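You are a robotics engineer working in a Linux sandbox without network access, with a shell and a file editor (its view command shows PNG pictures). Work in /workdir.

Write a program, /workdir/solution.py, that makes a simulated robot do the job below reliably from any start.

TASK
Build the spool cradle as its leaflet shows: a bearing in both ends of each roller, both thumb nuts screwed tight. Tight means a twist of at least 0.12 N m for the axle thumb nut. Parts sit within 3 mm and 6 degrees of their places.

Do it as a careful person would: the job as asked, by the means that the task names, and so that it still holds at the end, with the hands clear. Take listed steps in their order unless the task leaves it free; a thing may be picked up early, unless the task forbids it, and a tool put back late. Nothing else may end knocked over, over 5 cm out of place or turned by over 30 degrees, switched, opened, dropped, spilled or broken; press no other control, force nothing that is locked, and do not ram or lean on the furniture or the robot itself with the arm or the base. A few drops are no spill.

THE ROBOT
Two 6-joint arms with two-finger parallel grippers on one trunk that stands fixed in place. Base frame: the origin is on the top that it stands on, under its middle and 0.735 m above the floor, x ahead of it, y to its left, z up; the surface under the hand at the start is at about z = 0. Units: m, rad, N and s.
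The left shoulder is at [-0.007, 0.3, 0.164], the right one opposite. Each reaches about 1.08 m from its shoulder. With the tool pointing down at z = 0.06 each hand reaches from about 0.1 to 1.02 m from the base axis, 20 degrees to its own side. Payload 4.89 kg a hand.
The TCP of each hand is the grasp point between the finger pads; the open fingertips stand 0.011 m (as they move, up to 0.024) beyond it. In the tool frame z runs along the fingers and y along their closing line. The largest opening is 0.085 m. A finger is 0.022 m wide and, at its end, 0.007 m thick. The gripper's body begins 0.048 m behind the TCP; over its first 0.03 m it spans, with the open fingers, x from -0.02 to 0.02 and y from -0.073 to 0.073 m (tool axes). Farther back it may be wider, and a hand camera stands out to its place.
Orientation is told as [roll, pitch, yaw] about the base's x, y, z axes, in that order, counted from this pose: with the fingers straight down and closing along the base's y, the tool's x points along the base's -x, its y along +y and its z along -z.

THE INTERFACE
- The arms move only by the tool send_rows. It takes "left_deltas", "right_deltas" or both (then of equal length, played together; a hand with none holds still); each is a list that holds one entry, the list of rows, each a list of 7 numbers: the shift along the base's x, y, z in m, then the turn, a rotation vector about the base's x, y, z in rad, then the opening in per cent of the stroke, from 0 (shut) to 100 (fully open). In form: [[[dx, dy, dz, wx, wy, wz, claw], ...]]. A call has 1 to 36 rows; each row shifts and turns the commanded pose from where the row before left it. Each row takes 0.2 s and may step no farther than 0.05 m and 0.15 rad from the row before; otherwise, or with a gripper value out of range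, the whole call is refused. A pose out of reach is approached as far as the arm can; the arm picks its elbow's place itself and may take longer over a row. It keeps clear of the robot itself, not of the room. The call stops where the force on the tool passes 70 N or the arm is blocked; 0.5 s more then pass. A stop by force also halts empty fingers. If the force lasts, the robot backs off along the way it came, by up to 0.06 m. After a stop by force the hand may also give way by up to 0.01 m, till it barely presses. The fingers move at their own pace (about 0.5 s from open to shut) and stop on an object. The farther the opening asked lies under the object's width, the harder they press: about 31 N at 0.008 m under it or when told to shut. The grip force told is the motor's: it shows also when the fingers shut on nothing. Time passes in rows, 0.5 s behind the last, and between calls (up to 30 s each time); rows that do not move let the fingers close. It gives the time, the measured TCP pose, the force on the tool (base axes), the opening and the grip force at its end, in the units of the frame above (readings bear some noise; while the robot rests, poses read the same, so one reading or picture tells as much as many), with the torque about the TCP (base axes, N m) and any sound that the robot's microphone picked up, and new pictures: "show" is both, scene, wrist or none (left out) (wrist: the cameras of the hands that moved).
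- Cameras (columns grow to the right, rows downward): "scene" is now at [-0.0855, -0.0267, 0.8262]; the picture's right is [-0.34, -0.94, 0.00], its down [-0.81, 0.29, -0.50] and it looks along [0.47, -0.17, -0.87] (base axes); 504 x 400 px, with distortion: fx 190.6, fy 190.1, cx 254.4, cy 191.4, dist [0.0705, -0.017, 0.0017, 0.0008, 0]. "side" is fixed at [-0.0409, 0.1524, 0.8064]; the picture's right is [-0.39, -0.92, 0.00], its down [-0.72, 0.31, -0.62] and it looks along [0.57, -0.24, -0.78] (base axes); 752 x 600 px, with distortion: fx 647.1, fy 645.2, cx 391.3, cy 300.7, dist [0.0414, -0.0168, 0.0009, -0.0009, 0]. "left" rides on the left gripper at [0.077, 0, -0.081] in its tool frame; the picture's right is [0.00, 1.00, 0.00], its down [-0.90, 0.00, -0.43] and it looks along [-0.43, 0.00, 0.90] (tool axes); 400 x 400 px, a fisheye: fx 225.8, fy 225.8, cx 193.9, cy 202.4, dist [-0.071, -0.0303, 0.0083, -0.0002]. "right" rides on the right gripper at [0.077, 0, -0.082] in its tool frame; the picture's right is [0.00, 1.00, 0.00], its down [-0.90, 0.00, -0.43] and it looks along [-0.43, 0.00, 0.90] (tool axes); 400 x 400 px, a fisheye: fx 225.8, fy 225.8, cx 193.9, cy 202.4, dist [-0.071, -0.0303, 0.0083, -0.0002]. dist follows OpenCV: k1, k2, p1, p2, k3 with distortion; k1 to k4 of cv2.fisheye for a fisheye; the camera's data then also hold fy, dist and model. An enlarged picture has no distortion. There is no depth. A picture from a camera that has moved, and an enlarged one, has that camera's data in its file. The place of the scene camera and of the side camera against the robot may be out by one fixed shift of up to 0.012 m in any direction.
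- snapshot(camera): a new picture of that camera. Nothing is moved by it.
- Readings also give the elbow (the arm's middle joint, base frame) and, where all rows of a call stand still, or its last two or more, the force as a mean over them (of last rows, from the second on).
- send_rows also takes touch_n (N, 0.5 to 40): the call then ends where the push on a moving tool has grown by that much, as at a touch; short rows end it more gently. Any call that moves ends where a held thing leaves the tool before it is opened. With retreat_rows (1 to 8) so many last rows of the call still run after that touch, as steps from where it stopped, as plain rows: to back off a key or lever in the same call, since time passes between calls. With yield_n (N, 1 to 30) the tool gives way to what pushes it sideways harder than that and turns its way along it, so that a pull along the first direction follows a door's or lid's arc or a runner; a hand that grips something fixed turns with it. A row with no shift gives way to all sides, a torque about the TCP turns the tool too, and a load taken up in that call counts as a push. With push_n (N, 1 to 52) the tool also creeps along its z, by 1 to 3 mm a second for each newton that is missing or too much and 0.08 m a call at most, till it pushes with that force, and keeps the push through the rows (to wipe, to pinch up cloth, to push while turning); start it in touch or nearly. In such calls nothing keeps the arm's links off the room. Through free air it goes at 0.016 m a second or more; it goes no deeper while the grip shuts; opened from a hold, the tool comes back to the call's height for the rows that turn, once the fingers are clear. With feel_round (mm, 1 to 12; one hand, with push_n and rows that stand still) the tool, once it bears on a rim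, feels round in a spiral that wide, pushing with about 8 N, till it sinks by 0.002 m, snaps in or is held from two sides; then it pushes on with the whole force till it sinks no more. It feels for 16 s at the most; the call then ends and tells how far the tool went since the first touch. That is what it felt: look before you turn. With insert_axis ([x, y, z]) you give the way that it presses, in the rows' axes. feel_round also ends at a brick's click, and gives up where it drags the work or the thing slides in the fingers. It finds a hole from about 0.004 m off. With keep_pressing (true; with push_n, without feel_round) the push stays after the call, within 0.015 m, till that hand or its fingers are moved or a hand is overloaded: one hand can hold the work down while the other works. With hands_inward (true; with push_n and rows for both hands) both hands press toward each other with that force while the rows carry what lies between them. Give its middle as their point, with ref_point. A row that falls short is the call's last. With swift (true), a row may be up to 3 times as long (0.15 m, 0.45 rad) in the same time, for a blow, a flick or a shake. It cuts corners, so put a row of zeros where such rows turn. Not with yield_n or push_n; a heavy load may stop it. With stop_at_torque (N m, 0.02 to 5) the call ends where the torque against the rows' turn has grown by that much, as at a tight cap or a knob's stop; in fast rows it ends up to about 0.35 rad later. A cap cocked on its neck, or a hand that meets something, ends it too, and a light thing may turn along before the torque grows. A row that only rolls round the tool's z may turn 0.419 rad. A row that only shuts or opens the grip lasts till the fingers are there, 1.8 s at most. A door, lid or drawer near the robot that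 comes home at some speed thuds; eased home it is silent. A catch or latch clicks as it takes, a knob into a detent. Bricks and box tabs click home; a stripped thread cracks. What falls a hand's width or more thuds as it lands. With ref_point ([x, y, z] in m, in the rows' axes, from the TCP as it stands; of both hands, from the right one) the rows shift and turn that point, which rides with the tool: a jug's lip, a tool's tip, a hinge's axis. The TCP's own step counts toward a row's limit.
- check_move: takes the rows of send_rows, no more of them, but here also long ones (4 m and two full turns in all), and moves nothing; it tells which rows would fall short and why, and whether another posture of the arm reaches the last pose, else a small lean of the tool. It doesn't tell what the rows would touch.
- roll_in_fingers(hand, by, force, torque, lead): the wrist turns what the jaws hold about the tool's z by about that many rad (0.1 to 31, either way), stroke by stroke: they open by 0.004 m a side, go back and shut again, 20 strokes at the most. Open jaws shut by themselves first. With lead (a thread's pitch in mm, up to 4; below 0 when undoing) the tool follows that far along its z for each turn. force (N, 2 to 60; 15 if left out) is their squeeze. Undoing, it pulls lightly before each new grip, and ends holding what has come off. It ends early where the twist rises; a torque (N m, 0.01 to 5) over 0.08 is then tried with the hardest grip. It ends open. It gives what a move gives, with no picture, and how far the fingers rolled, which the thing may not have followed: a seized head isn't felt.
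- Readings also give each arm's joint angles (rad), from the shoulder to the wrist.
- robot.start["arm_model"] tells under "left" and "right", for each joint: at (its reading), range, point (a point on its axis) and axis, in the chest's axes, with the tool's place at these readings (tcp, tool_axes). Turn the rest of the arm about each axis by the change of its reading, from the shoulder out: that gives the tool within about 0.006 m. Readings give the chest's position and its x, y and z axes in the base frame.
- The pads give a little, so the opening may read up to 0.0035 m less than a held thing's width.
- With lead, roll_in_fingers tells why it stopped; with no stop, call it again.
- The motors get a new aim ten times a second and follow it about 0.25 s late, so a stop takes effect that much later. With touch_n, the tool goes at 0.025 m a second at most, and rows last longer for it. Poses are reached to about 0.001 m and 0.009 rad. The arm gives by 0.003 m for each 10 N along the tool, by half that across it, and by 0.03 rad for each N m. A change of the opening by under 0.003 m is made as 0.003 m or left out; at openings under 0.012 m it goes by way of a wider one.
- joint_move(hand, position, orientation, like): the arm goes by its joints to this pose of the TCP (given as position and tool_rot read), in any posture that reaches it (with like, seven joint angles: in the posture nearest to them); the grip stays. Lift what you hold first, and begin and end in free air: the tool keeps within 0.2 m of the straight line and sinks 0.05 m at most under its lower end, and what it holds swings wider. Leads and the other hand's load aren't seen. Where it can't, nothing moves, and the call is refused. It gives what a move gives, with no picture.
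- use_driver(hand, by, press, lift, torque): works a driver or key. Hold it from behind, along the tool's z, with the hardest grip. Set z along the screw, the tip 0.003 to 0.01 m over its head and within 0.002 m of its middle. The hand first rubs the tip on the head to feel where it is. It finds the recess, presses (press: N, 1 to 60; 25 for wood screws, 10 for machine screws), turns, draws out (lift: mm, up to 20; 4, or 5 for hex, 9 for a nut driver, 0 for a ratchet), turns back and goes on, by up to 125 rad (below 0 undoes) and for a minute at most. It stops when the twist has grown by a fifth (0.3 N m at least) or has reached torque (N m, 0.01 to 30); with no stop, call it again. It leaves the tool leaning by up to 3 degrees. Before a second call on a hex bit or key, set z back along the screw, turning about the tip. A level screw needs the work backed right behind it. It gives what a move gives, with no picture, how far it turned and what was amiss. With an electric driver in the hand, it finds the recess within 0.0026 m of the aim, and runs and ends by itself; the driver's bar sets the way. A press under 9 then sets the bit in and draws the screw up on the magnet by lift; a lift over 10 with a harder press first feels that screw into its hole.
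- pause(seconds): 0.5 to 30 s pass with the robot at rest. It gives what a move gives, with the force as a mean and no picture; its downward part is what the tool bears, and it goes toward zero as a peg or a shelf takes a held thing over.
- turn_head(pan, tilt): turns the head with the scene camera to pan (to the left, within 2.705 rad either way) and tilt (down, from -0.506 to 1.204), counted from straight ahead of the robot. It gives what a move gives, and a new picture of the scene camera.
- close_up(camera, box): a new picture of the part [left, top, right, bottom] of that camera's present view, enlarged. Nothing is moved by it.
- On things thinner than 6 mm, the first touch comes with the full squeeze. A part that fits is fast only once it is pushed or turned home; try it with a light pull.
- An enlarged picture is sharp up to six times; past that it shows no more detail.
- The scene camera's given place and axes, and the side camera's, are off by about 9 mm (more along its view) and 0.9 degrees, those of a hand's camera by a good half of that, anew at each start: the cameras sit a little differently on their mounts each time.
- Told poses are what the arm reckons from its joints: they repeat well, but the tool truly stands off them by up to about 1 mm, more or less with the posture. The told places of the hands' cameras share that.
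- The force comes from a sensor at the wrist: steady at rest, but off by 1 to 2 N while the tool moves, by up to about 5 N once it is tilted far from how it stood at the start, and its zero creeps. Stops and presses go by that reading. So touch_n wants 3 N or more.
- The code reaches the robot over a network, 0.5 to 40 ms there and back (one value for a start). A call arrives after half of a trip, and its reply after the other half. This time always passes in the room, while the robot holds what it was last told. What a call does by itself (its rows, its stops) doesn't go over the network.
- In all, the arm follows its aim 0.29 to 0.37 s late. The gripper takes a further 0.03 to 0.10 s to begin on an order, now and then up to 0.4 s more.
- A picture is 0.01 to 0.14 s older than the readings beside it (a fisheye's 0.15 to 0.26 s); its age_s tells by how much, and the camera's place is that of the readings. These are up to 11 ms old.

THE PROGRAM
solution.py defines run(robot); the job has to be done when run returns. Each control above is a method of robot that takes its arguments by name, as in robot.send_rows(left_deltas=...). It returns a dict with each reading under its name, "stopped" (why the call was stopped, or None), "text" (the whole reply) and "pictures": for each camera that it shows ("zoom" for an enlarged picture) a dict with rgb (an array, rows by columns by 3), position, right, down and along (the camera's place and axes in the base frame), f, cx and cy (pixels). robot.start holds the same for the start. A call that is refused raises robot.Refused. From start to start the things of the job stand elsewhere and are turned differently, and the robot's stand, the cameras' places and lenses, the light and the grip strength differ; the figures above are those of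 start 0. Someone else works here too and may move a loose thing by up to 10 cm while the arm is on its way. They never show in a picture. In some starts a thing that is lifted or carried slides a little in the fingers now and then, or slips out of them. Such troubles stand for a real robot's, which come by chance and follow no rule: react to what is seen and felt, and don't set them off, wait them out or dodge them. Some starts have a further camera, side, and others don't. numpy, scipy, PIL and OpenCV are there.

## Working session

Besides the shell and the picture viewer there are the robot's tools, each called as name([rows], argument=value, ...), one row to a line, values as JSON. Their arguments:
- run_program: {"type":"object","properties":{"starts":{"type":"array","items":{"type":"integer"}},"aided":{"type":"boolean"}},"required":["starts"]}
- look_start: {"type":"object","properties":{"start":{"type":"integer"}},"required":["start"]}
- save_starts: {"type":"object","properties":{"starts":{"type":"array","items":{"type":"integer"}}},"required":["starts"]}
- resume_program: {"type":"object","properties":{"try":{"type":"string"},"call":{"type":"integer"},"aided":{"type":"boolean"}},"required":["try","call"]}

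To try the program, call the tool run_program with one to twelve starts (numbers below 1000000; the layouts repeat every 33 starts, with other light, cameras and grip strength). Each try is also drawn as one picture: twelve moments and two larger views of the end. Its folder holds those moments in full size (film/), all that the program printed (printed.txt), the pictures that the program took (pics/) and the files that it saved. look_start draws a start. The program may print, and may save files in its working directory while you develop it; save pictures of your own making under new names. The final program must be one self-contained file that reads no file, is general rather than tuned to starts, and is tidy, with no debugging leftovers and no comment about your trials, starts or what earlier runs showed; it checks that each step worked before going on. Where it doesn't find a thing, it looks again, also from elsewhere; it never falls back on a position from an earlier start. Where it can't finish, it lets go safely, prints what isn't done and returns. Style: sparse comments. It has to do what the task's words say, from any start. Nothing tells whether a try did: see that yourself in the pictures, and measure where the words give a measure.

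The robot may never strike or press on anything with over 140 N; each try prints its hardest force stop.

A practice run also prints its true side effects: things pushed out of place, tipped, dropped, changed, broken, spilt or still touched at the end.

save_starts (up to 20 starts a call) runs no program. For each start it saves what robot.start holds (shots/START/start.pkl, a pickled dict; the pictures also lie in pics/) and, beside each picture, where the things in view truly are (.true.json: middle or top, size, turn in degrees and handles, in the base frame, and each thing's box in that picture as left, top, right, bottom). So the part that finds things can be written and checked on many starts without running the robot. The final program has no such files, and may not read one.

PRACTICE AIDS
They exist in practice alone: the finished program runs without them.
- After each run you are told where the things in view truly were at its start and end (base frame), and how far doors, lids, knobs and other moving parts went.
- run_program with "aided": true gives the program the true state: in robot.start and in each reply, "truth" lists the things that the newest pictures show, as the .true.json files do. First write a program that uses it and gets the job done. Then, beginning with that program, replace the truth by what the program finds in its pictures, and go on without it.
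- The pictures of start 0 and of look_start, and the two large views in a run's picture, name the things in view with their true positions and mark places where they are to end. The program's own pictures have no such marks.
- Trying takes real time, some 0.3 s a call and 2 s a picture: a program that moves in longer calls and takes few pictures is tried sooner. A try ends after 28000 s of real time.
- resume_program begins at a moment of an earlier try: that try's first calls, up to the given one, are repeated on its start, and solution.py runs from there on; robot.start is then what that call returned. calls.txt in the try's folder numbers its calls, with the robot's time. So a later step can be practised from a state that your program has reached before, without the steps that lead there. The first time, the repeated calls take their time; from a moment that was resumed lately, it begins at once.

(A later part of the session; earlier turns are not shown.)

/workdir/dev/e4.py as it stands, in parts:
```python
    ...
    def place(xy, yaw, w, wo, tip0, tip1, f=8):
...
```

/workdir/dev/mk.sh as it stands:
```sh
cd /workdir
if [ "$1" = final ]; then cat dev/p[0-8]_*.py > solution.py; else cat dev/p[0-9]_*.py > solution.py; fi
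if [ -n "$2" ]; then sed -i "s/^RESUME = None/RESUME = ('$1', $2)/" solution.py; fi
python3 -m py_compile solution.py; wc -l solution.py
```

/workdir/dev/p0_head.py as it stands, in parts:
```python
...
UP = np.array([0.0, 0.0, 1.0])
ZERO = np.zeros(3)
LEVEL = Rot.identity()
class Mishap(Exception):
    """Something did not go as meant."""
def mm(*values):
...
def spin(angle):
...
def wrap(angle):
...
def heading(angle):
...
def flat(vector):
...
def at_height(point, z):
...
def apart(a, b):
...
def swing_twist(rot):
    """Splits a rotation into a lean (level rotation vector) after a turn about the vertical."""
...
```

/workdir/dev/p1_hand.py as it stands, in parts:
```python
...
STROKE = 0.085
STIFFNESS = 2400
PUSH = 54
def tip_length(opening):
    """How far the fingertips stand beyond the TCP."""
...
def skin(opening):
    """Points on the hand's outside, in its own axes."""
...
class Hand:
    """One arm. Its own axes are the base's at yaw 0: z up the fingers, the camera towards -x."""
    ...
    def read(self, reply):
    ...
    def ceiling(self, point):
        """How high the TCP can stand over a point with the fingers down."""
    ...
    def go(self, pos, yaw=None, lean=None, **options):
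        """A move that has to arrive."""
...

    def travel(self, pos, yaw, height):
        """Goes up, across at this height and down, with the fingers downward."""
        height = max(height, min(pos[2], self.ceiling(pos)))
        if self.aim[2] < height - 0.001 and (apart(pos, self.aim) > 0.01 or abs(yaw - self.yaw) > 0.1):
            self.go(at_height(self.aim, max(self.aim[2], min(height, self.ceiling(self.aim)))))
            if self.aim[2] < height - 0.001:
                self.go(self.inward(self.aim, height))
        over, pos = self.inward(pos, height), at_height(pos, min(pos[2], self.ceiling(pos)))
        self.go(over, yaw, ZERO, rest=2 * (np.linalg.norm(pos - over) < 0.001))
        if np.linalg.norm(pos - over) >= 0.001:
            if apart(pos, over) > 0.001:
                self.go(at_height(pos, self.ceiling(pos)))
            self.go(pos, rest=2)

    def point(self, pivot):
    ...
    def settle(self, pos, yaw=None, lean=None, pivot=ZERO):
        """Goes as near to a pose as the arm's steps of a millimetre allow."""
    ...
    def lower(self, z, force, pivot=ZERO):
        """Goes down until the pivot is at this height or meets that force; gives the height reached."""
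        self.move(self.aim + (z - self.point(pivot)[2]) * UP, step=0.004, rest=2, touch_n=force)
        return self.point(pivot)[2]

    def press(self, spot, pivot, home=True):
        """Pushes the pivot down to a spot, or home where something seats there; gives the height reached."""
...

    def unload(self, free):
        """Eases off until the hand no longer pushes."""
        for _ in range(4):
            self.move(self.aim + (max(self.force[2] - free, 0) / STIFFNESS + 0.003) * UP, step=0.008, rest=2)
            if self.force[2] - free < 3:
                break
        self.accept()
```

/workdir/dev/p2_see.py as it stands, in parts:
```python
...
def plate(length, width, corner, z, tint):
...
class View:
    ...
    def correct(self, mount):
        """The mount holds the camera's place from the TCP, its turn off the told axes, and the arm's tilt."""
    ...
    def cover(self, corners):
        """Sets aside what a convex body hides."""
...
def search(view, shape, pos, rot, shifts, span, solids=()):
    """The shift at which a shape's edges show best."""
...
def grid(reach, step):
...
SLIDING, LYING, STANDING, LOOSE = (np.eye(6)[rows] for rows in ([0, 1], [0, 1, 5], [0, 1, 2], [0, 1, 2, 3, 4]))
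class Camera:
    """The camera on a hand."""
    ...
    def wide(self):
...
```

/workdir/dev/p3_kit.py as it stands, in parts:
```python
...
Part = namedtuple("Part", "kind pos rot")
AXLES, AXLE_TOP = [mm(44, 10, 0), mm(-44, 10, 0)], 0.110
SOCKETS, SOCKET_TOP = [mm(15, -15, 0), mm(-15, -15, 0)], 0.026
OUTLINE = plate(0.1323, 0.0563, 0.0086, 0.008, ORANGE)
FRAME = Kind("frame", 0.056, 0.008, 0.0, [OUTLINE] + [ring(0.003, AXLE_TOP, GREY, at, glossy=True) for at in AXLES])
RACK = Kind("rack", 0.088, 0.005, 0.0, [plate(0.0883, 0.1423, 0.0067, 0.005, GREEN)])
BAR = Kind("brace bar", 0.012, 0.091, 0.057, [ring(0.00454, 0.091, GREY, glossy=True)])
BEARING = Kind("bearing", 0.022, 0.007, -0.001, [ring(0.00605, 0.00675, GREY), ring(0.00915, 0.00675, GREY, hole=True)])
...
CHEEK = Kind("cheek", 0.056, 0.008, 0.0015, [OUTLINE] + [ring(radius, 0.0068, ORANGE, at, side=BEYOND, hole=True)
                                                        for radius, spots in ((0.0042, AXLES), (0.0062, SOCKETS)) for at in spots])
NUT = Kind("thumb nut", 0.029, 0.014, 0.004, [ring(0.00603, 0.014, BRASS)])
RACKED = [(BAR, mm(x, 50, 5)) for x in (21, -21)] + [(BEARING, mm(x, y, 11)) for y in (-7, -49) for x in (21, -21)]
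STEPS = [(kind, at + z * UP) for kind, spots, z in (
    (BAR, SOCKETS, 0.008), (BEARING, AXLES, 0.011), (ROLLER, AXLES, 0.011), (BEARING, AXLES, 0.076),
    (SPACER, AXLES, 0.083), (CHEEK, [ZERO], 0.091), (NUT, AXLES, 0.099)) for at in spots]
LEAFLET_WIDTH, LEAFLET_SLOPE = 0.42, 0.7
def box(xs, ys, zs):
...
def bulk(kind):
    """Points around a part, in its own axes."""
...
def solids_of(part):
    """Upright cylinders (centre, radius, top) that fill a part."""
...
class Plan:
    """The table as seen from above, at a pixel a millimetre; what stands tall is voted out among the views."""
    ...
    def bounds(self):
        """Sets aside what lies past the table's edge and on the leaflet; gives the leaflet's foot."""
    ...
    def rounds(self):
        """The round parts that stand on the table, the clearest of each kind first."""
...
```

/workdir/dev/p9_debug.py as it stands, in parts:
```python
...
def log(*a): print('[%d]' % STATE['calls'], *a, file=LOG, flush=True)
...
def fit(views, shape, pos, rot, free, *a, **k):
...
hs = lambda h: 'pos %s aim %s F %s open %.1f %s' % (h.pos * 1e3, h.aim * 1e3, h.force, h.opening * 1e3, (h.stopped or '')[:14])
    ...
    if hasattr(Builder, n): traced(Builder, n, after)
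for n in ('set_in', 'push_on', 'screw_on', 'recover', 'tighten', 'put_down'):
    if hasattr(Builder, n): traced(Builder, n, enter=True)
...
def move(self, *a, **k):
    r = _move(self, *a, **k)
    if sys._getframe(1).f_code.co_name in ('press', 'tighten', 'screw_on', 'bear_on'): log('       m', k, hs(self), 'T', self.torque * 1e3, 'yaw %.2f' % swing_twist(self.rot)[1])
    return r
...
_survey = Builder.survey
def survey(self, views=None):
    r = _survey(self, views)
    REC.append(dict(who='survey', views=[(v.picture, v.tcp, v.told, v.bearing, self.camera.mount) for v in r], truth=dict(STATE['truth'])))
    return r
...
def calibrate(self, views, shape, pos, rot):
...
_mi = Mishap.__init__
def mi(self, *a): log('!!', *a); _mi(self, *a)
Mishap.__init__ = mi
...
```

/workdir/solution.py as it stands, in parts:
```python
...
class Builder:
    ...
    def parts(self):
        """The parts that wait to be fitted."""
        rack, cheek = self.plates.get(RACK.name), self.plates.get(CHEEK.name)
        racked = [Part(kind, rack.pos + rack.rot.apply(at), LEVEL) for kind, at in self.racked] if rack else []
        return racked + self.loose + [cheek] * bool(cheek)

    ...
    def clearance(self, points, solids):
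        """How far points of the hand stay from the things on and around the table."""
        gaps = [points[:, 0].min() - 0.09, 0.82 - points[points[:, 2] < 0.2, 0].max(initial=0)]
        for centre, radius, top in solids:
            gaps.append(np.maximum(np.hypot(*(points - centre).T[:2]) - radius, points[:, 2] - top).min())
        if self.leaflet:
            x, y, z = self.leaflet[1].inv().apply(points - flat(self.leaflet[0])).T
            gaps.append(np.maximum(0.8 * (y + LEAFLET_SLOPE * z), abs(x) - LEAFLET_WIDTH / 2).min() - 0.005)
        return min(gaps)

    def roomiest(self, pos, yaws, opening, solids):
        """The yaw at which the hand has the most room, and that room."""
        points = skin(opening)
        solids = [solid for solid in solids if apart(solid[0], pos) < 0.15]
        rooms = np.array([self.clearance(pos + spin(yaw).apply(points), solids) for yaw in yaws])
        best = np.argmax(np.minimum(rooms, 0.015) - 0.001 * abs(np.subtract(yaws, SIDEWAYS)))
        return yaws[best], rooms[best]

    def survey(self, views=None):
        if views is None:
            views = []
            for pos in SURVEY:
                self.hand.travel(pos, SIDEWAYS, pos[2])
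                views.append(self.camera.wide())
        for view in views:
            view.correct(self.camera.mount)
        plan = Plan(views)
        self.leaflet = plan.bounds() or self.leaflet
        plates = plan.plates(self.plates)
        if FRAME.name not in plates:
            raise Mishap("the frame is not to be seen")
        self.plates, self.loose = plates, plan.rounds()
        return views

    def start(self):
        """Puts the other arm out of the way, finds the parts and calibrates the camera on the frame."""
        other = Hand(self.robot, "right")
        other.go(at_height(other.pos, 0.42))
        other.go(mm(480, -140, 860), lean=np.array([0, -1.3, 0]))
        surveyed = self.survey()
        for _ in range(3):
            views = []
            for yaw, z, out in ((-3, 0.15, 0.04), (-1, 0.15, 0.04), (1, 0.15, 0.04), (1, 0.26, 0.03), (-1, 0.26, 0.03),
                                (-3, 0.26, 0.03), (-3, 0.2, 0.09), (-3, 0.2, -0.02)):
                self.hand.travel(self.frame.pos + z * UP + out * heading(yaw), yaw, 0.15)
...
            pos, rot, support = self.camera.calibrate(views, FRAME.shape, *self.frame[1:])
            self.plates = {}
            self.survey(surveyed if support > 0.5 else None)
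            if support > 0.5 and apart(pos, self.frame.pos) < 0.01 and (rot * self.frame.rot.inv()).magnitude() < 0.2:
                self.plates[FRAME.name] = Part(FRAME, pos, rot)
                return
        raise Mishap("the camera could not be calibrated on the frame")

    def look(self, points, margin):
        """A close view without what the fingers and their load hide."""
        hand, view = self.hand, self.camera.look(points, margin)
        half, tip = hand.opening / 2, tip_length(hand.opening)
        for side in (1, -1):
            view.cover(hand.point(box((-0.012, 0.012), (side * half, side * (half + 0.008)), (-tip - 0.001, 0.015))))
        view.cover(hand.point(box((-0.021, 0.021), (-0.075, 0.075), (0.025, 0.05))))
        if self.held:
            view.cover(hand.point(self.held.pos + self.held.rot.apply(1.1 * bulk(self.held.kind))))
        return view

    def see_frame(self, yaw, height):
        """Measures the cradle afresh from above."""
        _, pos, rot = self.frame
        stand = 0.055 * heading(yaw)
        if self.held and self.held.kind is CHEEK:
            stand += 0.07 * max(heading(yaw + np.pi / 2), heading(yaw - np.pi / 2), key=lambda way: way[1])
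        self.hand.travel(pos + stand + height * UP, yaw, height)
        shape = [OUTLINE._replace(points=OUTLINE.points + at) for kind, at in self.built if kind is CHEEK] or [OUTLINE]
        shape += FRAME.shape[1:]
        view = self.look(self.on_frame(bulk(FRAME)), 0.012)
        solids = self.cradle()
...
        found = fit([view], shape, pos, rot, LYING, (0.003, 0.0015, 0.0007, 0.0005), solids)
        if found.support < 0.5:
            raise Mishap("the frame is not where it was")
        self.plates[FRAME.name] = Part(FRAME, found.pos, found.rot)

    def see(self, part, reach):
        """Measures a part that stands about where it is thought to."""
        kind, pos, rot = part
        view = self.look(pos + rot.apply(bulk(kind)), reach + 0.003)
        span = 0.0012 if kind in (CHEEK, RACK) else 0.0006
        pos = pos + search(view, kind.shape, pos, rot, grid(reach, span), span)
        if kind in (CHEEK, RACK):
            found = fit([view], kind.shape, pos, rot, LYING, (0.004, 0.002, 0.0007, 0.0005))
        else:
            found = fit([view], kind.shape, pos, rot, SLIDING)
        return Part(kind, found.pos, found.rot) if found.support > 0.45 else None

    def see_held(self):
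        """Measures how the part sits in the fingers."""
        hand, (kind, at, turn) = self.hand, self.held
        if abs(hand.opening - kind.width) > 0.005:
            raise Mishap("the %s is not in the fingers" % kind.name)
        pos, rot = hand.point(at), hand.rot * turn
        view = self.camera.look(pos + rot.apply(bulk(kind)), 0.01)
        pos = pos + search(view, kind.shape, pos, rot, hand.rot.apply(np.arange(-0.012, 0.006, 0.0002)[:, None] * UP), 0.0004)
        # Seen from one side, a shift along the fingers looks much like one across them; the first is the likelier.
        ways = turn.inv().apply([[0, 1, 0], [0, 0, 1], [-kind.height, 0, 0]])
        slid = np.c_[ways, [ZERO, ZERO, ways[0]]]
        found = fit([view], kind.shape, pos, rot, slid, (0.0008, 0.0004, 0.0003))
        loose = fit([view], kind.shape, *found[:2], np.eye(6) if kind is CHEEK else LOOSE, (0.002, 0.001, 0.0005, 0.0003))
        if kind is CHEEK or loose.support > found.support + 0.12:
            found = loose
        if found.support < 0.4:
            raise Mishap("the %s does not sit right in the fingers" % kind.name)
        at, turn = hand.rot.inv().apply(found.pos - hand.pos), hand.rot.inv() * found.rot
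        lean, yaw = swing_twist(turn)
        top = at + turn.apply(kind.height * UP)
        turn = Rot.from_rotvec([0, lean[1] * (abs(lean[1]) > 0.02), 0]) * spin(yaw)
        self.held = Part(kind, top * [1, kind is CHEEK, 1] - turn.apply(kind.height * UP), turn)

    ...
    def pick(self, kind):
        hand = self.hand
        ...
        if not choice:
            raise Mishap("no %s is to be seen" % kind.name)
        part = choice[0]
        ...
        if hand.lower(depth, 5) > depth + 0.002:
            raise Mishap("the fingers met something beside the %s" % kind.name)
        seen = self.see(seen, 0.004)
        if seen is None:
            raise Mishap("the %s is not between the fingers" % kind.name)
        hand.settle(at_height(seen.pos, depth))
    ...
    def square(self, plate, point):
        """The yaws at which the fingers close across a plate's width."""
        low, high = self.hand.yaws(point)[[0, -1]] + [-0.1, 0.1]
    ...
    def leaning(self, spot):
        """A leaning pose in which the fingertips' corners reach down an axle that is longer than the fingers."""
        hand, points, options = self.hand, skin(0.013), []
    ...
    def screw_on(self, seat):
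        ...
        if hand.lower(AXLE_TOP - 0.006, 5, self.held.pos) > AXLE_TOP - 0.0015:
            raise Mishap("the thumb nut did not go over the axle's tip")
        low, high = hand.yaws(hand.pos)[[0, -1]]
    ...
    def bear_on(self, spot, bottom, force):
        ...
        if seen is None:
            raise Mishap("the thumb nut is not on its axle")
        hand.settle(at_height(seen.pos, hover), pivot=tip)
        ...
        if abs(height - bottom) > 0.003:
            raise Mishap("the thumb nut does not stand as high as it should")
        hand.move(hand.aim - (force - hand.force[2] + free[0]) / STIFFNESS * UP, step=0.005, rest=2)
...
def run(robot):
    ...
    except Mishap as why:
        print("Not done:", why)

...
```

```bash
cd /workdir/dev; cat > p4_job.py <<'E'
# ---------------------------------------------------------------- the job

CLEAR = 0.128
SURVEY = [mm(x, y, 250) for x, y in ((580, -50), (400, -50), (220, -50), (220, -210), (400, -210), (580, -210))]
SIDEWAYS = -np.pi / 2
PITCH, TURN, TWIST = 0.00125, 4.6, 0.21


class Builder:
    def __init__(self, robot):
        self.robot = robot
        self.hand = Hand(robot, "left")
        self.camera = Camera(self.hand)
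        self.plates, self.loose, self.leaflet = {}, [], None
        self.racked = list(RACKED)
        self.built = []
        self.held = None
        self.begun = None

    # ------------------------------------------------ knowing where things are

    @property
    def frame(self):
        return self.plates[FRAME.name]

    def on_frame(self, at):
        return self.frame.pos + self.frame.rot.apply(at)

    def cradle(self):
        mounted = [Part(kind, self.on_frame(at), self.frame.rot) for kind, at in self.built]
        return [solid for part in [self.frame] + mounted for solid in solids_of(part)]

    def parts(self):
        """The parts that wait to be fitted."""
        rack, cheek = self.plates.get(RACK.name), self.plates.get(CHEEK.name)
        racked = [Part(kind, rack.pos + rack.rot.apply(at), LEVEL) for kind, at in self.racked] if rack else []
        return racked + self.loose + [cheek] * bool(cheek)

    def obstacles(self, but=None):
        parts = [part for part in self.parts() if but is None or apart(part.pos, but) > 0.006]
        parts += [self.plates[RACK.name]] if RACK.name in self.plates else []
        return self.cradle() + [solid for part in parts for solid in solids_of(part)]

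    def clearance(self, points, solids):
        """How far points of the hand stay from the things on and around the table."""
        gaps = [points[:, 0].min() - 0.09, 0.82 - points[points[:, 2] < 0.2, 0].max(initial=0)]
        for centre, radius, top in solids:
            gaps.append(np.maximum(np.hypot(*(points - centre).T[:2]) - radius, points[:, 2] - top).min())
        if self.leaflet:
            x, y, z = self.leaflet[1].inv().apply(points - flat(self.leaflet[0])).T
            gaps.append(np.maximum(0.8 * (y + LEAFLET_SLOPE * z), abs(x) - LEAFLET_WIDTH / 2).min() - 0.005)
        return min(gaps)

    def roomiest(self, pos, yaws, opening, solids):
        """The yaw at which the hand has the most room, and that room."""
        points = skin(opening)
        solids = [solid for solid in solids if apart(solid[0], pos) < 0.15]
        rooms = np.array([self.clearance(pos + spin(yaw).apply(points), solids) for yaw in yaws])
        best = np.argmax(np.minimum(rooms, 0.015) - 0.001 * abs(np.subtract(yaws, SIDEWAYS)))
        return yaws[best], rooms[best]

    def survey(self, views=None):
        if views is None:
            views = []
            for pos in SURVEY:
                self.hand.travel(pos, SIDEWAYS, pos[2])
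                views.append(self.camera.wide())
        for view in views:
            view.correct(self.camera.mount)
        plan = Plan(views)
        self.leaflet = plan.bounds() or self.leaflet
        plates = plan.plates(self.plates)
        if FRAME.name not in plates:
            raise Mishap("the frame is not to be seen")
        self.plates, self.loose = plates, plan.rounds()
        return views

    def start(self):
        """Puts the other arm out of the way, finds the parts and calibrates the camera on the frame."""
        other = Hand(self.robot, "right")
        other.go(at_height(other.pos, 0.42))
        other.go(mm(480, -140, 860), lean=np.array([0, -1.3, 0]))
        surveyed = self.survey()
        for _ in range(3):
            views = []
            for yaw, z, out in ((-3, 0.15, 0.04), (-1, 0.15, 0.04), (1, 0.15, 0.04), (1, 0.26, 0.03), (-1, 0.26, 0.03),
                                (-3, 0.26, 0.03), (-3, 0.2, 0.09), (-3, 0.2, -0.02)):
                self.hand.travel(self.frame.pos + z * UP + out * heading(yaw), yaw, 0.15)
                views.append(self.camera.look(self.on_frame(bulk(FRAME)), 0.022))
            pos, rot, support = self.camera.calibrate(views, FRAME.shape, *self.frame[1:])
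            self.plates = {}
            surveyed = self.survey(surveyed if support > 0.5 else None)
            if support > 0.5 and apart(pos, self.frame.pos) < 0.01 and (rot * self.frame.rot.inv()).magnitude() < 0.2:
                self.plates[FRAME.name] = Part(FRAME, pos, rot)
                return
        raise Mishap("the camera could not be calibrated on the frame")

    def look(self, points, margin):
        """A close view without what the fingers and their load hide."""
        hand, view = self.hand, self.camera.look(points, margin)
        half, tip = hand.opening / 2, tip_length(hand.opening)
        for side in (1, -1):
            view.cover(hand.point(box((-0.012, 0.012), (side * half, side * (half + 0.008)), (-tip - 0.001, 0.015))))
        view.cover(hand.point(box((-0.021, 0.021), (-0.075, 0.075), (0.025, 0.05))))
        if self.held:
            view.cover(hand.point(self.held.pos + self.held.rot.apply(1.1 * bulk(self.held.kind))))
        return view

    def see_frame(self, yaw, height):
        """Measures the cradle afresh from above."""
        _, pos, rot = self.frame
        stand = 0.055 * heading(yaw)
        if self.held and self.held.kind is CHEEK:
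            stand += 0.07 * max(heading(yaw + np.pi / 2), heading(yaw - np.pi / 2), key=lambda way: way[1])
        self.hand.travel(pos + stand + height * UP, yaw, height)
        shape = [OUTLINE._replace(points=OUTLINE.points + at) for kind, at in self.built if kind is CHEEK] or [OUTLINE]
        shape += FRAME.shape[1:]
        view = self.look(self.on_frame(bulk(FRAME)), 0.015)
        solids = self.cradle()
        pos = pos + search(view, shape, pos, rot, grid(0.012, 0.001), 0.001, solids)
        self.plates[FRAME.name] = Part(FRAME, pos, rot)
        found = fit([view], shape, pos, rot, LYING, (0.003, 0.0015, 0.0007, 0.0005), self.cradle())
        if found.support < 0.5:
            raise Mishap("the frame is not where it was")
        self.plates[FRAME.name] = Part(FRAME, found.pos, found.rot)

    def see(self, part, reach):
        """Measures a part that stands about where it is thought to."""
        kind, pos, rot = part
        view = self.look(pos + rot.apply(bulk(kind)), reach + 0.003)
        span = 0.0012 if kind is CHEEK else 0.0005
        pos = pos + search(view, kind.shape, pos, rot, grid(reach, span), span)
        if kind is CHEEK:
            found = fit([view], kind.shape, pos, rot, LYING, (0.004, 0.002, 0.0007, 0.0005))
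        else:
            found = fit([view], kind.shape, pos, rot, SLIDING)
        return Part(kind, found.pos, found.rot) if found.support > 0.45 else None

    def see_held(self):
        """Measures how the part sits in the fingers."""
        hand, (kind, at, turn) = self.hand, self.held
        pos, rot = hand.point(at), hand.rot * turn
        view = self.camera.look(pos + rot.apply(bulk(kind)), 0.01)
        # Seen from one side, a shift along the fingers looks much like one across them; the first is the likelier.
        pos = pos + search(view, kind.shape, pos, rot, hand.rot.apply(np.arange(-0.014, 0.006, 0.0002)[:, None] * UP), 0.0004)
        ways = turn.inv().apply([[0, 1, 0], [0, 0, 1], [-kind.height, 0, 0]])
        found = fit([view], kind.shape, pos, rot, np.c_[ways, [ZERO, ZERO, ways[0]]], (0.0008, 0.0004, 0.0003))
        loose = fit([view], kind.shape, *found[:2], np.eye(6) if kind is CHEEK else LOOSE, (0.002, 0.001, 0.0005, 0.0003))
        if kind is CHEEK or loose.support > found.support + 0.15:
            found = loose
        if found.support < 0.4:
            raise Mishap("the %s does not sit right in the fingers" % kind.name)
        at, turn = hand.rot.inv().apply(found.pos - hand.pos), hand.rot.inv() * found.rot
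        lean, yaw = swing_twist(turn)
        top = at + turn.apply(kind.height * UP)
        turn = Rot.from_rotvec([0, lean[1] * (abs(lean[1]) > 0.02), 0]) * spin(yaw)
        self.held = Part(kind, top * [1, kind is CHEEK, 1] - turn.apply(kind.height * UP), turn)

    # ------------------------------------------------ handling

    def holding(self):
        if self.held and abs(self.hand.opening - self.held.kind.width) > 0.0045:
            self.held = None
        return self.held is not None

    def pick(self, kind):
        hand, opening = self.hand, kind.width + 0.012
        for part in [part for part in self.parts() if part.kind is kind]:
            depth = max(part.pos[2] + kind.hold, 0.0015) + tip_length(kind.width)
            yaws = hand.yaws(part.pos)
            if kind is CHEEK:
                turn = wrap(swing_twist(self.frame.rot * part.rot.inv())[1])
                ends = hand.yaws(self.frame.pos)[[0, -1]] + [-0.1, 0.1]
                yaws = [yaw for yaw in self.square(part, part.pos)
                        if any(ends[0] < yaw + turn + k * 2 * np.pi < ends[1] for k in (-1, 0, 1))]
            yaw, room = self.roomiest(at_height(part.pos, depth), yaws, opening, self.obstacles(but=part.pos))
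            hover = CLEAR + tip_length(kind.width)
            hand.travel(at_height(part.pos, hover), yaw, hover, opening=opening)
            seen = self.see(part, 0.006)
            if seen:
                break
        else:
            raise Mishap("no %s is to be seen" % kind.name)
        if kind is CHEEK:
            yaw += wrap(swing_twist(seen.rot * part.rot.inv())[1])
        hand.go(at_height(seen.pos, hand.aim[2]), yaw, rest=1)
        if hand.lower(depth, 5) > depth + 0.002:
            raise Mishap("the fingers met something beside the %s" % kind.name)
        seen = self.see(seen, 0.004)
        if seen is None:
            raise Mishap("the %s is not between the fingers" % kind.name)
        hand.settle(at_height(seen.pos, depth))
        hand.move(opening=max(kind.width - 0.012, 0), rest=2)
        at = hand.rot.inv().apply(seen.pos - hand.pos) * [1, 0, 1]
        self.held = Part(kind, at, spin(wrap(swing_twist(seen.rot)[1] - yaw)))
        if not self.holding():
            raise Mishap("the fingers missed the %s" % kind.name)
        self.forget(part)

    def forget(self, part):
        if part.kind is CHEEK:
            del self.plates[CHEEK.name]
        elif part.pos[2] > 0.002:
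            rack = self.plates[RACK.name]
            self.racked = [(kind, at) for kind, at in self.racked if apart(rack.pos + rack.rot.apply(at), part.pos) > 0.01]
        else:
            self.loose = [other for other in self.loose if other is not part]

    def square(self, plate, point):
        """The yaws at which the fingers close across a plate's width."""
        low, high = self.hand.yaws(point)[[0, -1]] + [-0.1, 0.1]
        return [yaw for yaw in swing_twist(plate.rot)[1] + np.pi * np.arange(-2, 3) if low < yaw < high]

    def offer(self, kind, seat, entry):
        """Fetches a part and brings it just over its place."""
        if not self.holding():
            self.pick(kind)
        hand, (kind, at, turn) = self.hand, self.held
        spot = self.on_frame(seat)
        if kind is CHEEK:
            yaw = min(self.square(self.frame, spot), key=lambda yaw: (spin(yaw) * turn * self.frame.rot.inv()).magnitude())
        else:
            end = entry - 0.008 if kind in (BEARING, NUT) else spot[2]
            solids = [solid for solid in self.obstacles() if apart(solid[0], spot) > 0.003]
            yaw, room = self.roomiest(at_height(spot, end - at[2]), hand.yaws(spot), kind.width + 0.008, solids)
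        height = CLEAR + max(-at[2], tip_length(kind.width))
        self.see_frame(yaw, height)
        hand.travel(at_height(self.on_frame(seat), height), yaw, height)
        if entry < AXLE_TOP:
            hand.go(at_height(hand.aim, entry + 0.018 - at[2]), step=0.005, rest=2, touch_n=5)
        if not self.holding():
            raise Mishap("the %s has slipped out of the fingers" % kind.name)
        self.see_held()
        lean, twist = swing_twist(self.held.rot)
        if kind is CHEEK:
            yaw += wrap(swing_twist(self.frame.rot)[1] - twist - yaw)
        hand.settle(at_height(self.on_frame(seat), entry + 0.005), yaw, -spin(yaw).apply(lean), self.held.pos)

    def let_go(self):
        self.hand.ease()
        self.hand.move(opening=self.held.kind.width + 0.008, rest=2)
        self.held = None

    def rise(self, tips=CLEAR):
        hand = self.hand
        height = tips + max(tip_length(hand.opening), -self.held.pos[2] if self.held else 0)
        hand.go(at_height(hand.aim, max(hand.aim[2], min(height, hand.ceiling(hand.aim)))), step=0.02)

    def set_in(self, kind, seat):
        self.offer(kind, seat, SOCKET_TOP if kind is BAR else AXLE_TOP)
        reached = self.hand.lower(seat[2] - 0.004, 8, self.held.pos)
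        if not self.holding() or abs(reached - seat[2]) > 0.0025:
            raise Mishap("the %s did not go into its place" % kind.name)
        self.let_go()

    def push_on(self, seat):
        """Starts a bearing on the axle, then pushes it home with the fingertips."""
        hand, tip, top = self.hand, -tip_length(0.013) * UP, seat[2] + BEARING.height
        if self.begun is None:
            self.offer(BEARING, seat, AXLE_TOP)
            reached = hand.lower(AXLE_TOP - 0.012, 13, self.held.pos)
            if not self.holding() or reached > AXLE_TOP - 0.001:
                raise Mishap("the bearing did not go over the axle's tip")
            self.let_go()
            self.begun = reached
            self.rise(AXLE_TOP + 0.012)
        else:
            self.see_frame(hand.yaw, CLEAR + 0.025)
        spot = self.on_frame(seat)
        if self.begun > 0.08 or top > 0.08:
            hand.go(at_height(spot, AXLE_TOP + 0.012), opening=0.013, pivot=tip, rest=2)
            hand.settle(at_height(spot, AXLE_TOP + 0.01), pivot=tip)
            self.begun = hand.press(at_height(spot, max(top, 0.078)), tip, home=top > 0.08) - BEARING.height
        if top < 0.08:
            self.rise()
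            yaw, lean, corner = self.leaning(at_height(spot, top))
            hand.go(None, yaw, opening=0.013)
            hand.settle(at_height(spot, CLEAR), yaw, lean, pivot=corner)
            self.begun = hand.press(at_height(spot, top), corner) - BEARING.height
        if abs(self.begun - seat[2]) > 0.0025:
            raise Mishap("the bearing did not go home")

    def leaning(self, spot):
        """A leaning pose in which the fingertips' corners reach down an axle that is longer than the fingers."""
        hand, points, options = self.hand, skin(0.013), []
        solids = [solid for solid in self.obstacles() if 0.003 < apart(solid[0], spot) < 0.25 and solid[2] > 0.012]
        for yaw in hand.yaws(spot):
            for side in (1, -1):
                lean = 0.6 * side * heading(yaw + np.pi / 2)
                corner = np.array([0.01 * side, 0, -tip_length(0.013)])
                rot = Rot.from_rotvec(lean) * spin(yaw)
                room = self.clearance(spot + rot.apply(points - corner), solids)
                wrist = spot + rot.apply(0.242 * UP - corner)
                if hand.ceiling(wrist) > wrist[2] - 0.1:
                    options.append((min(room, 0.015) + 0.003 * heading(yaw)[1] * side + 0.004 * side, yaw, lean, corner))
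        return max(options, key=lambda option: option[0])[1:]

    def screw_on(self, seat):
        """Starts a nut in the fingers, then twists it under their tips, whose push holds the light cradle fast."""
        hand = self.hand
        if self.begun is None:
            self.offer(NUT, seat, AXLE_TOP)
            reached = hand.lower(AXLE_TOP - 0.007, 5, self.held.pos)
            if not self.holding() or abs(reached - AXLE_TOP + 0.003) > 0.002:
                raise Mishap("the thumb nut did not go over the axle's tip")
            self.start_thread()
            self.begun = AXLE_TOP - 0.005
        else:
            self.see_frame(hand.yaw, CLEAR + 0.025)
        for _ in range(12):
            free = self.bear_on(seat, 22)
            began = hand.yaw
            hand.move(yaw=began - TURN, stop_at_torque=0.08)
            seated = "torque" in (hand.stopped or "") and self.begun < seat[2] + 0.0035
            self.begun -= (began - hand.yaw) * PITCH / (2 * np.pi)
            hand.unload(free[0])
            if seated:
                break
        else:
            raise Mishap("the thumb nut does not run down its thread")
        free, twists = self.bear_on(seat, 40), [0, 0, 0]
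        while np.mean(twists[-3:]) < TWIST and len(twists) < 25 and hand.force[2] - free[0] > 20:
            hand.move(yaw=hand.yaw - 0.05, rest=2)
            twists.append(hand.torque[2] - free[1])
        hand.unload(free[0])
        if np.mean(twists[-3:]) < TWIST - 0.04:
            raise Mishap("the thumb nut does not get tight")

    def start_thread(self):
        hand, left = self.hand, 8.0
        low, high = hand.yaws(hand.pos)[[0, -1]]
        while True:
            turn = min(hand.yaw - low, TURN)
            hand.move(hand.aim - 0.0015 * UP)
            hand.move(hand.aim - turn * PITCH / (2 * np.pi) * UP, hand.yaw - turn, rest=2)
            hand.move(opening=NUT.width + 0.009, rest=2)
            self.held, left = None, left - turn
            if left <= 0:
                return
            hand.move(hand.aim + 0.001 * UP, high)
            hand.move(opening=NUT.width - 0.012, rest=2)

    def bear_on(self, seat, force):
        """Presses the fingertips on the nut that is begun; gives the force and torque read before the touch."""
        hand, tip, spot = self.hand, -tip_length(0.016) * UP, self.on_frame(seat)
        hover = self.begun + NUT.height + 0.008
        self.rise(hover)
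        hand.go(at_height(spot, hover), hand.yaws(spot)[-4], opening=0.016, pivot=tip, rest=2)
        seen = self.see(Part(NUT, at_height(spot, self.begun), LEVEL), 0.005)
        if seen is None:
            raise Mishap("the thumb nut is not on its axle")
        self.plates[FRAME.name] = self.frame._replace(pos=self.frame.pos + flat(seen.pos - spot))
        hand.settle(at_height(seen.pos, hover), pivot=tip)
        free = hand.force[2], hand.torque[2]
        height = hand.lower(self.begun + NUT.height - 0.005, 4, tip) - NUT.height
        if abs(height - self.begun) > 0.003:
            raise Mishap("the thumb nut does not stand as high as it should")
        self.begun = height
        hand.move(hand.aim - (force - hand.force[2] + free[0]) / STIFFNESS * UP, step=0.005, rest=2)
        return free

    def mount(self, kind, seat):
        if kind is BEARING:
            self.push_on(seat)
        elif kind is NUT:
            self.screw_on(seat)
        else:
            self.set_in(kind, seat)
        self.built.append((kind, seat))
        self.begun = None
        self.rise()

    def recover(self):
        self.holding()
        self.rise()
        self.survey()

    def build(self):
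        self.start()
        failures = 0
        while len(self.built) < len(STEPS):
            try:
                self.mount(*STEPS[len(self.built)])
                failures = 0
            except Mishap:
                failures += 1
                if failures == 3:
                    raise
                self.recover()


def run(robot):
    try:
        Builder(robot).build()
    except Mishap as why:
        print("Not done:", why)
E
python3 - <<'E'
s=open('p1_hand.py').read()
s=s.replace("STIFFNESS = 2400","STIFFNESS = 2200")
s=s.replace("def travel(self, pos, yaw, height):","def travel(self, pos, yaw, height, opening=None):")
s=s.replace("self.go(over, yaw, ZERO, rest=","self.go(over, yaw, ZERO, opening=opening, rest=")
s=s.replace('''    def unload(self''','''    def ease(self):
        """Stops pushing downward."""
        self.move(at_height(self.aim, max(self.aim[2], self.pos[2] + 0.0003)))

    def unload(self''')
s=s.replace("self.move(self.aim + (z - self.point(pivot)[2]) * UP, step=0.004, rest=2, touch_n=force)","self.move(self.aim + (z - self.point(pivot)[2]) * UP, step=0.0045, rest=2, touch_n=force)")
open('p1_hand.py','w').write(s)
s=open('p9_debug.py').read()
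s=s.replace("def mi(self, *a): log('!!', *a); _mi(self, *a)","def mi(self, *a): log('!!', *a, hs(STATE['builder'].hand)); _mi(self, *a)")
s=s.replace("""    r = _survey(self, views)
""","""    if views is None: STATE['truth'] = {}
    r = _survey(self, views)
    if self.built: log('   TRUTH', ' '.join('%s%s/%d' % (t['name'].split()[-1], np.array(t['centre']) * 1e3, t['tilt']) for t in STATE['truth'].values() if 0.1 < t['centre'][0] < 0.8))
""")
s=s.replace("for n in ('set_in', 'push_on', 'screw_on', 'recover', 'tighten', 'put_down'):","for n in ('mount', 'recover', 'put_down'):")
s=s.replace("('press', 'tighten', 'screw_on', 'bear_on')","('press', 'screw_on', 'bear_on')")
open('p9_debug.py','w').write(s)
E
sh mk.sh
```

```text
1137 solution.py
```

run_program(starts=[0,2,3,4], aided=true)

```text
start 0: the program ran to its end; ended at 117 s after 74 calls; force stops 0; side effects: none; picture: runs/024_start0/film.png
truly, at the start (base frame, m): cradle frame middle [0.33, -0.197, 0.055], turned 162.0 degrees; sealed roller bearing middle [0.678, -0.029, 0.015], turned 169.0 degrees; sealed roller bearing middle [0.637, -0.021, 0.015], turned 169.0 degrees; sealed roller bearing middle [0.67, -0.07, 0.015], turned 169.0 degrees; sealed roller bearing middle [0.629, -0.062, 0.015], turned 169.0 degrees; flanged roller middle [0.272, -0.082, 0.036], turned -114.0 degrees; axle spacer middle [0.483, -0.078, 0.004], turned 151.0 degrees; brace bar middle [0.659, -0.125, 0.051], turned 169.0 degrees; flanged roller middle [0.544, -0.19, 0.036], turned 123.0 degrees; axle spacer middle [0.187, -0.104, 0.004], turned 37.0 degrees; brace bar middle [0.618, -0.117, 0.051], turned 169.0 degrees; cradle cheek middle [0.339, 0.022, 0.004], turned -13.0 degrees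; axle thumb nut middle [0.517, 0.023, 0.007], turned -107.0 degrees; axle thumb nut middle [0.255, -0.28, 0.007], turned 3.0 degrees; spool cradle leaflet middle [0.546, -0.414, 0.133], turned -170.0 degrees; bearing rack middle [0.648, -0.073, 0.011], turned 169.0 degrees
truly, at the end (base frame, m): cradle frame middle [0.33, -0.197, 0.055], turned 162.0 degrees; sealed roller bearing middle [0.678, -0.029, 0.015], turned 169.0 degrees; sealed roller bearing middle [0.637, -0.021, 0.015], turned 169.0 degrees; sealed roller bearing middle [0.67, -0.07, 0.015], turned 169.0 degrees; sealed roller bearing middle [0.629, -0.062, 0.015], turned 169.0 degrees; flanged roller middle [0.272, -0.082, 0.036], turned -114.0 degrees; axle spacer middle [0.483, -0.078, 0.004], turned 151.0 degrees; brace bar middle [0.659, -0.125, 0.051], turned 169.0 degrees; flanged roller middle [0.544, -0.19, 0.036], turned 123.0 degrees; axle spacer middle [0.187, -0.104, 0.004], turned 37.0 degrees; brace bar middle [0.618, -0.117, 0.051], turned 169.0 degrees; cradle cheek middle [0.339, 0.022, 0.004], turned -13.0 degrees; axle thumb nut middle [0.517, 0.023, 0.007], turned -107.0 degrees; axle thumb nut middle [0.255, -0.28, 0.007], turned 3.0 degrees; bearing rack middle [0.648, -0.073, 0.011], turned 169.0 degrees; bed probe middle [0.826, -0.005, 0.01], turned -180.0 degrees
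Not done: the brace bar is not between the fingers

start 2: the program ran to its end; ended at 108 s after 74 calls; force stops 0; side effects: none; picture: runs/024_start2/film.png
truly, at the start (base frame, m): cradle frame middle [0.449, -0.113, 0.055], turned 10.0 degrees; sealed roller bearing middle [0.633, -0.066, 0.015], turned 162.0 degrees; sealed roller bearing middle [0.593, -0.053, 0.015], turned 162.0 degrees; sealed roller bearing middle [0.62, -0.106, 0.015], turned 162.0 degrees; sealed roller bearing middle [0.58, -0.093, 0.015], turned 162.0 degrees; flanged roller middle [0.174, -0.041, 0.036], turned 10.0 degrees; axle spacer middle [0.529, 0.042, 0.004], turned -58.0 degrees; brace bar middle [0.603, -0.159, 0.051], turned 162.0 degrees; flanged roller middle [0.309, -0.113, 0.036], turned -123.0 degrees; axle spacer middle [0.306, -0.182, 0.004], turned -169.0 degrees; brace bar middle [0.563, -0.147, 0.051], turned 162.0 degrees; cradle cheek middle [0.422, 0.009, 0.004], turned -73.0 degrees; axle thumb nut middle [0.318, -0.025, 0.007], turned -89.0 degrees; axle thumb nut middle [0.339, 0.025, 0.007], turned -11.0 degrees; spool cradle leaflet middle [0.522, -0.384, 0.133], turned -164.0 degrees; square fan middle [0.85, -0.245, 0.005], turned 175.0 degrees
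truly, at the end (base frame, m): cradle frame middle [0.449, -0.113, 0.055], turned 10.0 degrees; sealed roller bearing middle [0.633, -0.066, 0.015], turned 162.0 degrees; sealed roller bearing middle [0.593, -0.053, 0.015], turned 162.0 degrees; sealed roller bearing middle [0.62, -0.106, 0.015], turned 162.0 degrees; sealed roller bearing middle [0.58, -0.093, 0.015], turned 162.0 degrees; flanged roller middle [0.174, -0.041, 0.036], turned 10.0 degrees; axle spacer middle [0.529, 0.042, 0.004], turned -58.0 degrees; brace bar middle [0.603, -0.159, 0.051], turned 162.0 degrees; flanged roller middle [0.309, -0.113, 0.036], turned -123.0 degrees; axle spacer middle [0.306, -0.182, 0.004], turned -169.0 degrees; brace bar middle [0.563, -0.147, 0.051], turned 162.0 degrees; cradle cheek middle [0.422, 0.009, 0.004], turned -73.0 degrees; axle thumb nut middle [0.318, -0.025, 0.007], turned -89.0 degrees; axle thumb nut middle [0.339, 0.025, 0.007], turned -11.0 degrees; bearing rack middle [0.598, -0.106, 0.011], turned 162.0 degrees; spool cradle leaflet middle [0.522, -0.384, 0.133], turned -164.0 degrees
Not done: the brace bar is not between the fingers

start 3: the program ran to its end; ended at 115 s after 74 calls; force stops 0; side effects: none; picture: runs/024_start3/film.png
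truly, at the start (base frame, m): cradle frame middle [0.48, -0.164, 0.055], turned -20.0 degrees; sealed roller bearing middle [0.678, 0.017, 0.015], turned 164.0 degrees; sealed roller bearing middle [0.637, 0.029, 0.015], turned 164.0 degrees; sealed roller bearing middle [0.666, -0.023, 0.015], turned 164.0 degrees; sealed roller bearing middle [0.625, -0.012, 0.015], turned 164.0 degrees; flanged roller middle [0.274, 0.006, 0.036], turned 23.0 degrees; axle spacer middle [0.271, -0.099, 0.004], turned 144.0 degrees; brace bar middle [0.65, -0.077, 0.051], turned 164.0 degrees; flanged roller middle [0.291, -0.2, 0.036], turned -150.0 degrees; axle spacer middle [0.349, -0.114, 0.004], turned 60.0 degrees; brace bar middle [0.61, -0.065, 0.051], turned 164.0 degrees; cradle cheek middle [0.482, 0.008, 0.004], turned 1.0 degrees; axle thumb nut middle [0.415, -0.074, 0.007], turned 85.0 degrees; axle thumb nut middle [0.159, 0.006, 0.007], turned 30.0 degrees; spool cradle leaflet middle [0.498, -0.403, 0.133], turned 172.0 degrees; bearing rack middle [0.644, -0.024, 0.011], turned 164.0 degrees
truly, at the end (base frame, m): cradle frame middle [0.48, -0.164, 0.055], turned -20.0 degrees; sealed roller bearing middle [0.678, 0.017, 0.015], turned 164.0 degrees; sealed roller bearing middle [0.637, 0.029, 0.015], turned 164.0 degrees; sealed roller bearing middle [0.666, -0.023, 0.015], turned 164.0 degrees; sealed roller bearing middle [0.625, -0.012, 0.015], turned 164.0 degrees; flanged roller middle [0.274, 0.006, 0.036], turned 23.0 degrees; axle spacer middle [0.271, -0.099, 0.004], turned 144.0 degrees; brace bar middle [0.65, -0.077, 0.051], turned 164.0 degrees; flanged roller middle [0.291, -0.2, 0.036], turned -150.0 degrees; axle spacer middle [0.349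, -0.114, 0.004], turned 60.0 degrees; brace bar middle [0.61, -0.065, 0.051], turned 164.0 degrees; cradle cheek middle [0.482, 0.008, 0.004], turned 1.0 degrees; axle thumb nut middle [0.415, -0.074, 0.007], turned 85.0 degrees; axle thumb nut middle [0.159, 0.006, 0.007], turned 30.0 degrees; bearing rack middle [0.644, -0.024, 0.011], turned 164.0 degrees; bed probe middle [0.826, -0.005, 0.01], turned -180.0 degrees
Not done: the brace bar is not between the fingers

start 4: the program ran to its end; ended at 116 s after 76 calls; force stops 0; side effects: none; picture: runs/024_start4/film.png
truly, at the start (base frame, m): cradle frame middle [0.553, -0.172, 0.055], turned -16.0 degrees; sealed roller bearing middle [0.663, 0.024, 0.015], turned -162.0 degrees; sealed roller bearing middle [0.623, 0.011, 0.015], turned -162.0 degrees; sealed roller bearing middle [0.675, -0.016, 0.015], turned -162.0 degrees; sealed roller bearing middle [0.635, -0.029, 0.015], turned -162.0 degrees; flanged roller middle [0.357, -0.182, 0.036], turned 32.0 degrees; axle spacer middle [0.455, -0.158, 0.004], turned 56.0 degrees; brace bar middle [0.692, -0.069, 0.051], turned -162.0 degrees; flanged roller middle [0.247, 0.029, 0.036], turned 4.0 degrees; axle spacer middle [0.461, -0.045, 0.004], turned -91.0 degrees; brace bar middle [0.652, -0.082, 0.051], turned -162.0 degrees; cradle cheek middle [0.528, -0.025, 0.004], turned 94.0 degrees; axle thumb nut middle [0.353, 0.053, 0.007], turned 125.0 degrees; axle thumb nut middle [0.22, -0.218, 0.007], turned -177.0 degrees; spool cradle leaflet middle [0.517, -0.356, 0.133], turned -174.0 degrees; bearing rack middle [0.658, -0.029, 0.011], turned -162.0 degrees
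truly, at the end (base frame, m): cradle frame middle [0.553, -0.172, 0.055], turned -16.0 degrees; sealed roller bearing middle [0.663, 0.024, 0.015], turned -162.0 degrees; sealed roller bearing middle [0.623, 0.011, 0.015], turned -162.0 degrees; sealed roller bearing middle [0.675, -0.016, 0.015], turned -162.0 degrees; sealed roller bearing middle [0.635, -0.029, 0.015], turned -162.0 degrees; flanged roller middle [0.357, -0.182, 0.036], turned 32.0 degrees; axle spacer middle [0.455, -0.158, 0.004], turned 56.0 degrees; brace bar middle [0.692, -0.069, 0.051], turned -162.0 degrees; flanged roller middle [0.247, 0.029, 0.036], turned 4.0 degrees; axle spacer middle [0.461, -0.045, 0.004], turned -91.0 degrees; brace bar middle [0.652, -0.082, 0.051], turned -162.0 degrees; cradle cheek middle [0.528, -0.025, 0.004], turned 94.0 degrees; axle thumb nut middle [0.353, 0.053, 0.007], turned 125.0 degrees; axle thumb nut middle [0.22, -0.218, 0.007], turned -177.0 degrees; bearing rack middle [0.658, -0.029, 0.011], turned -162.0 degrees; round blower middle [0.899, -0.099, 0.008], turned -172.0 degrees
Not done: the brace bar is not between the fingers
```

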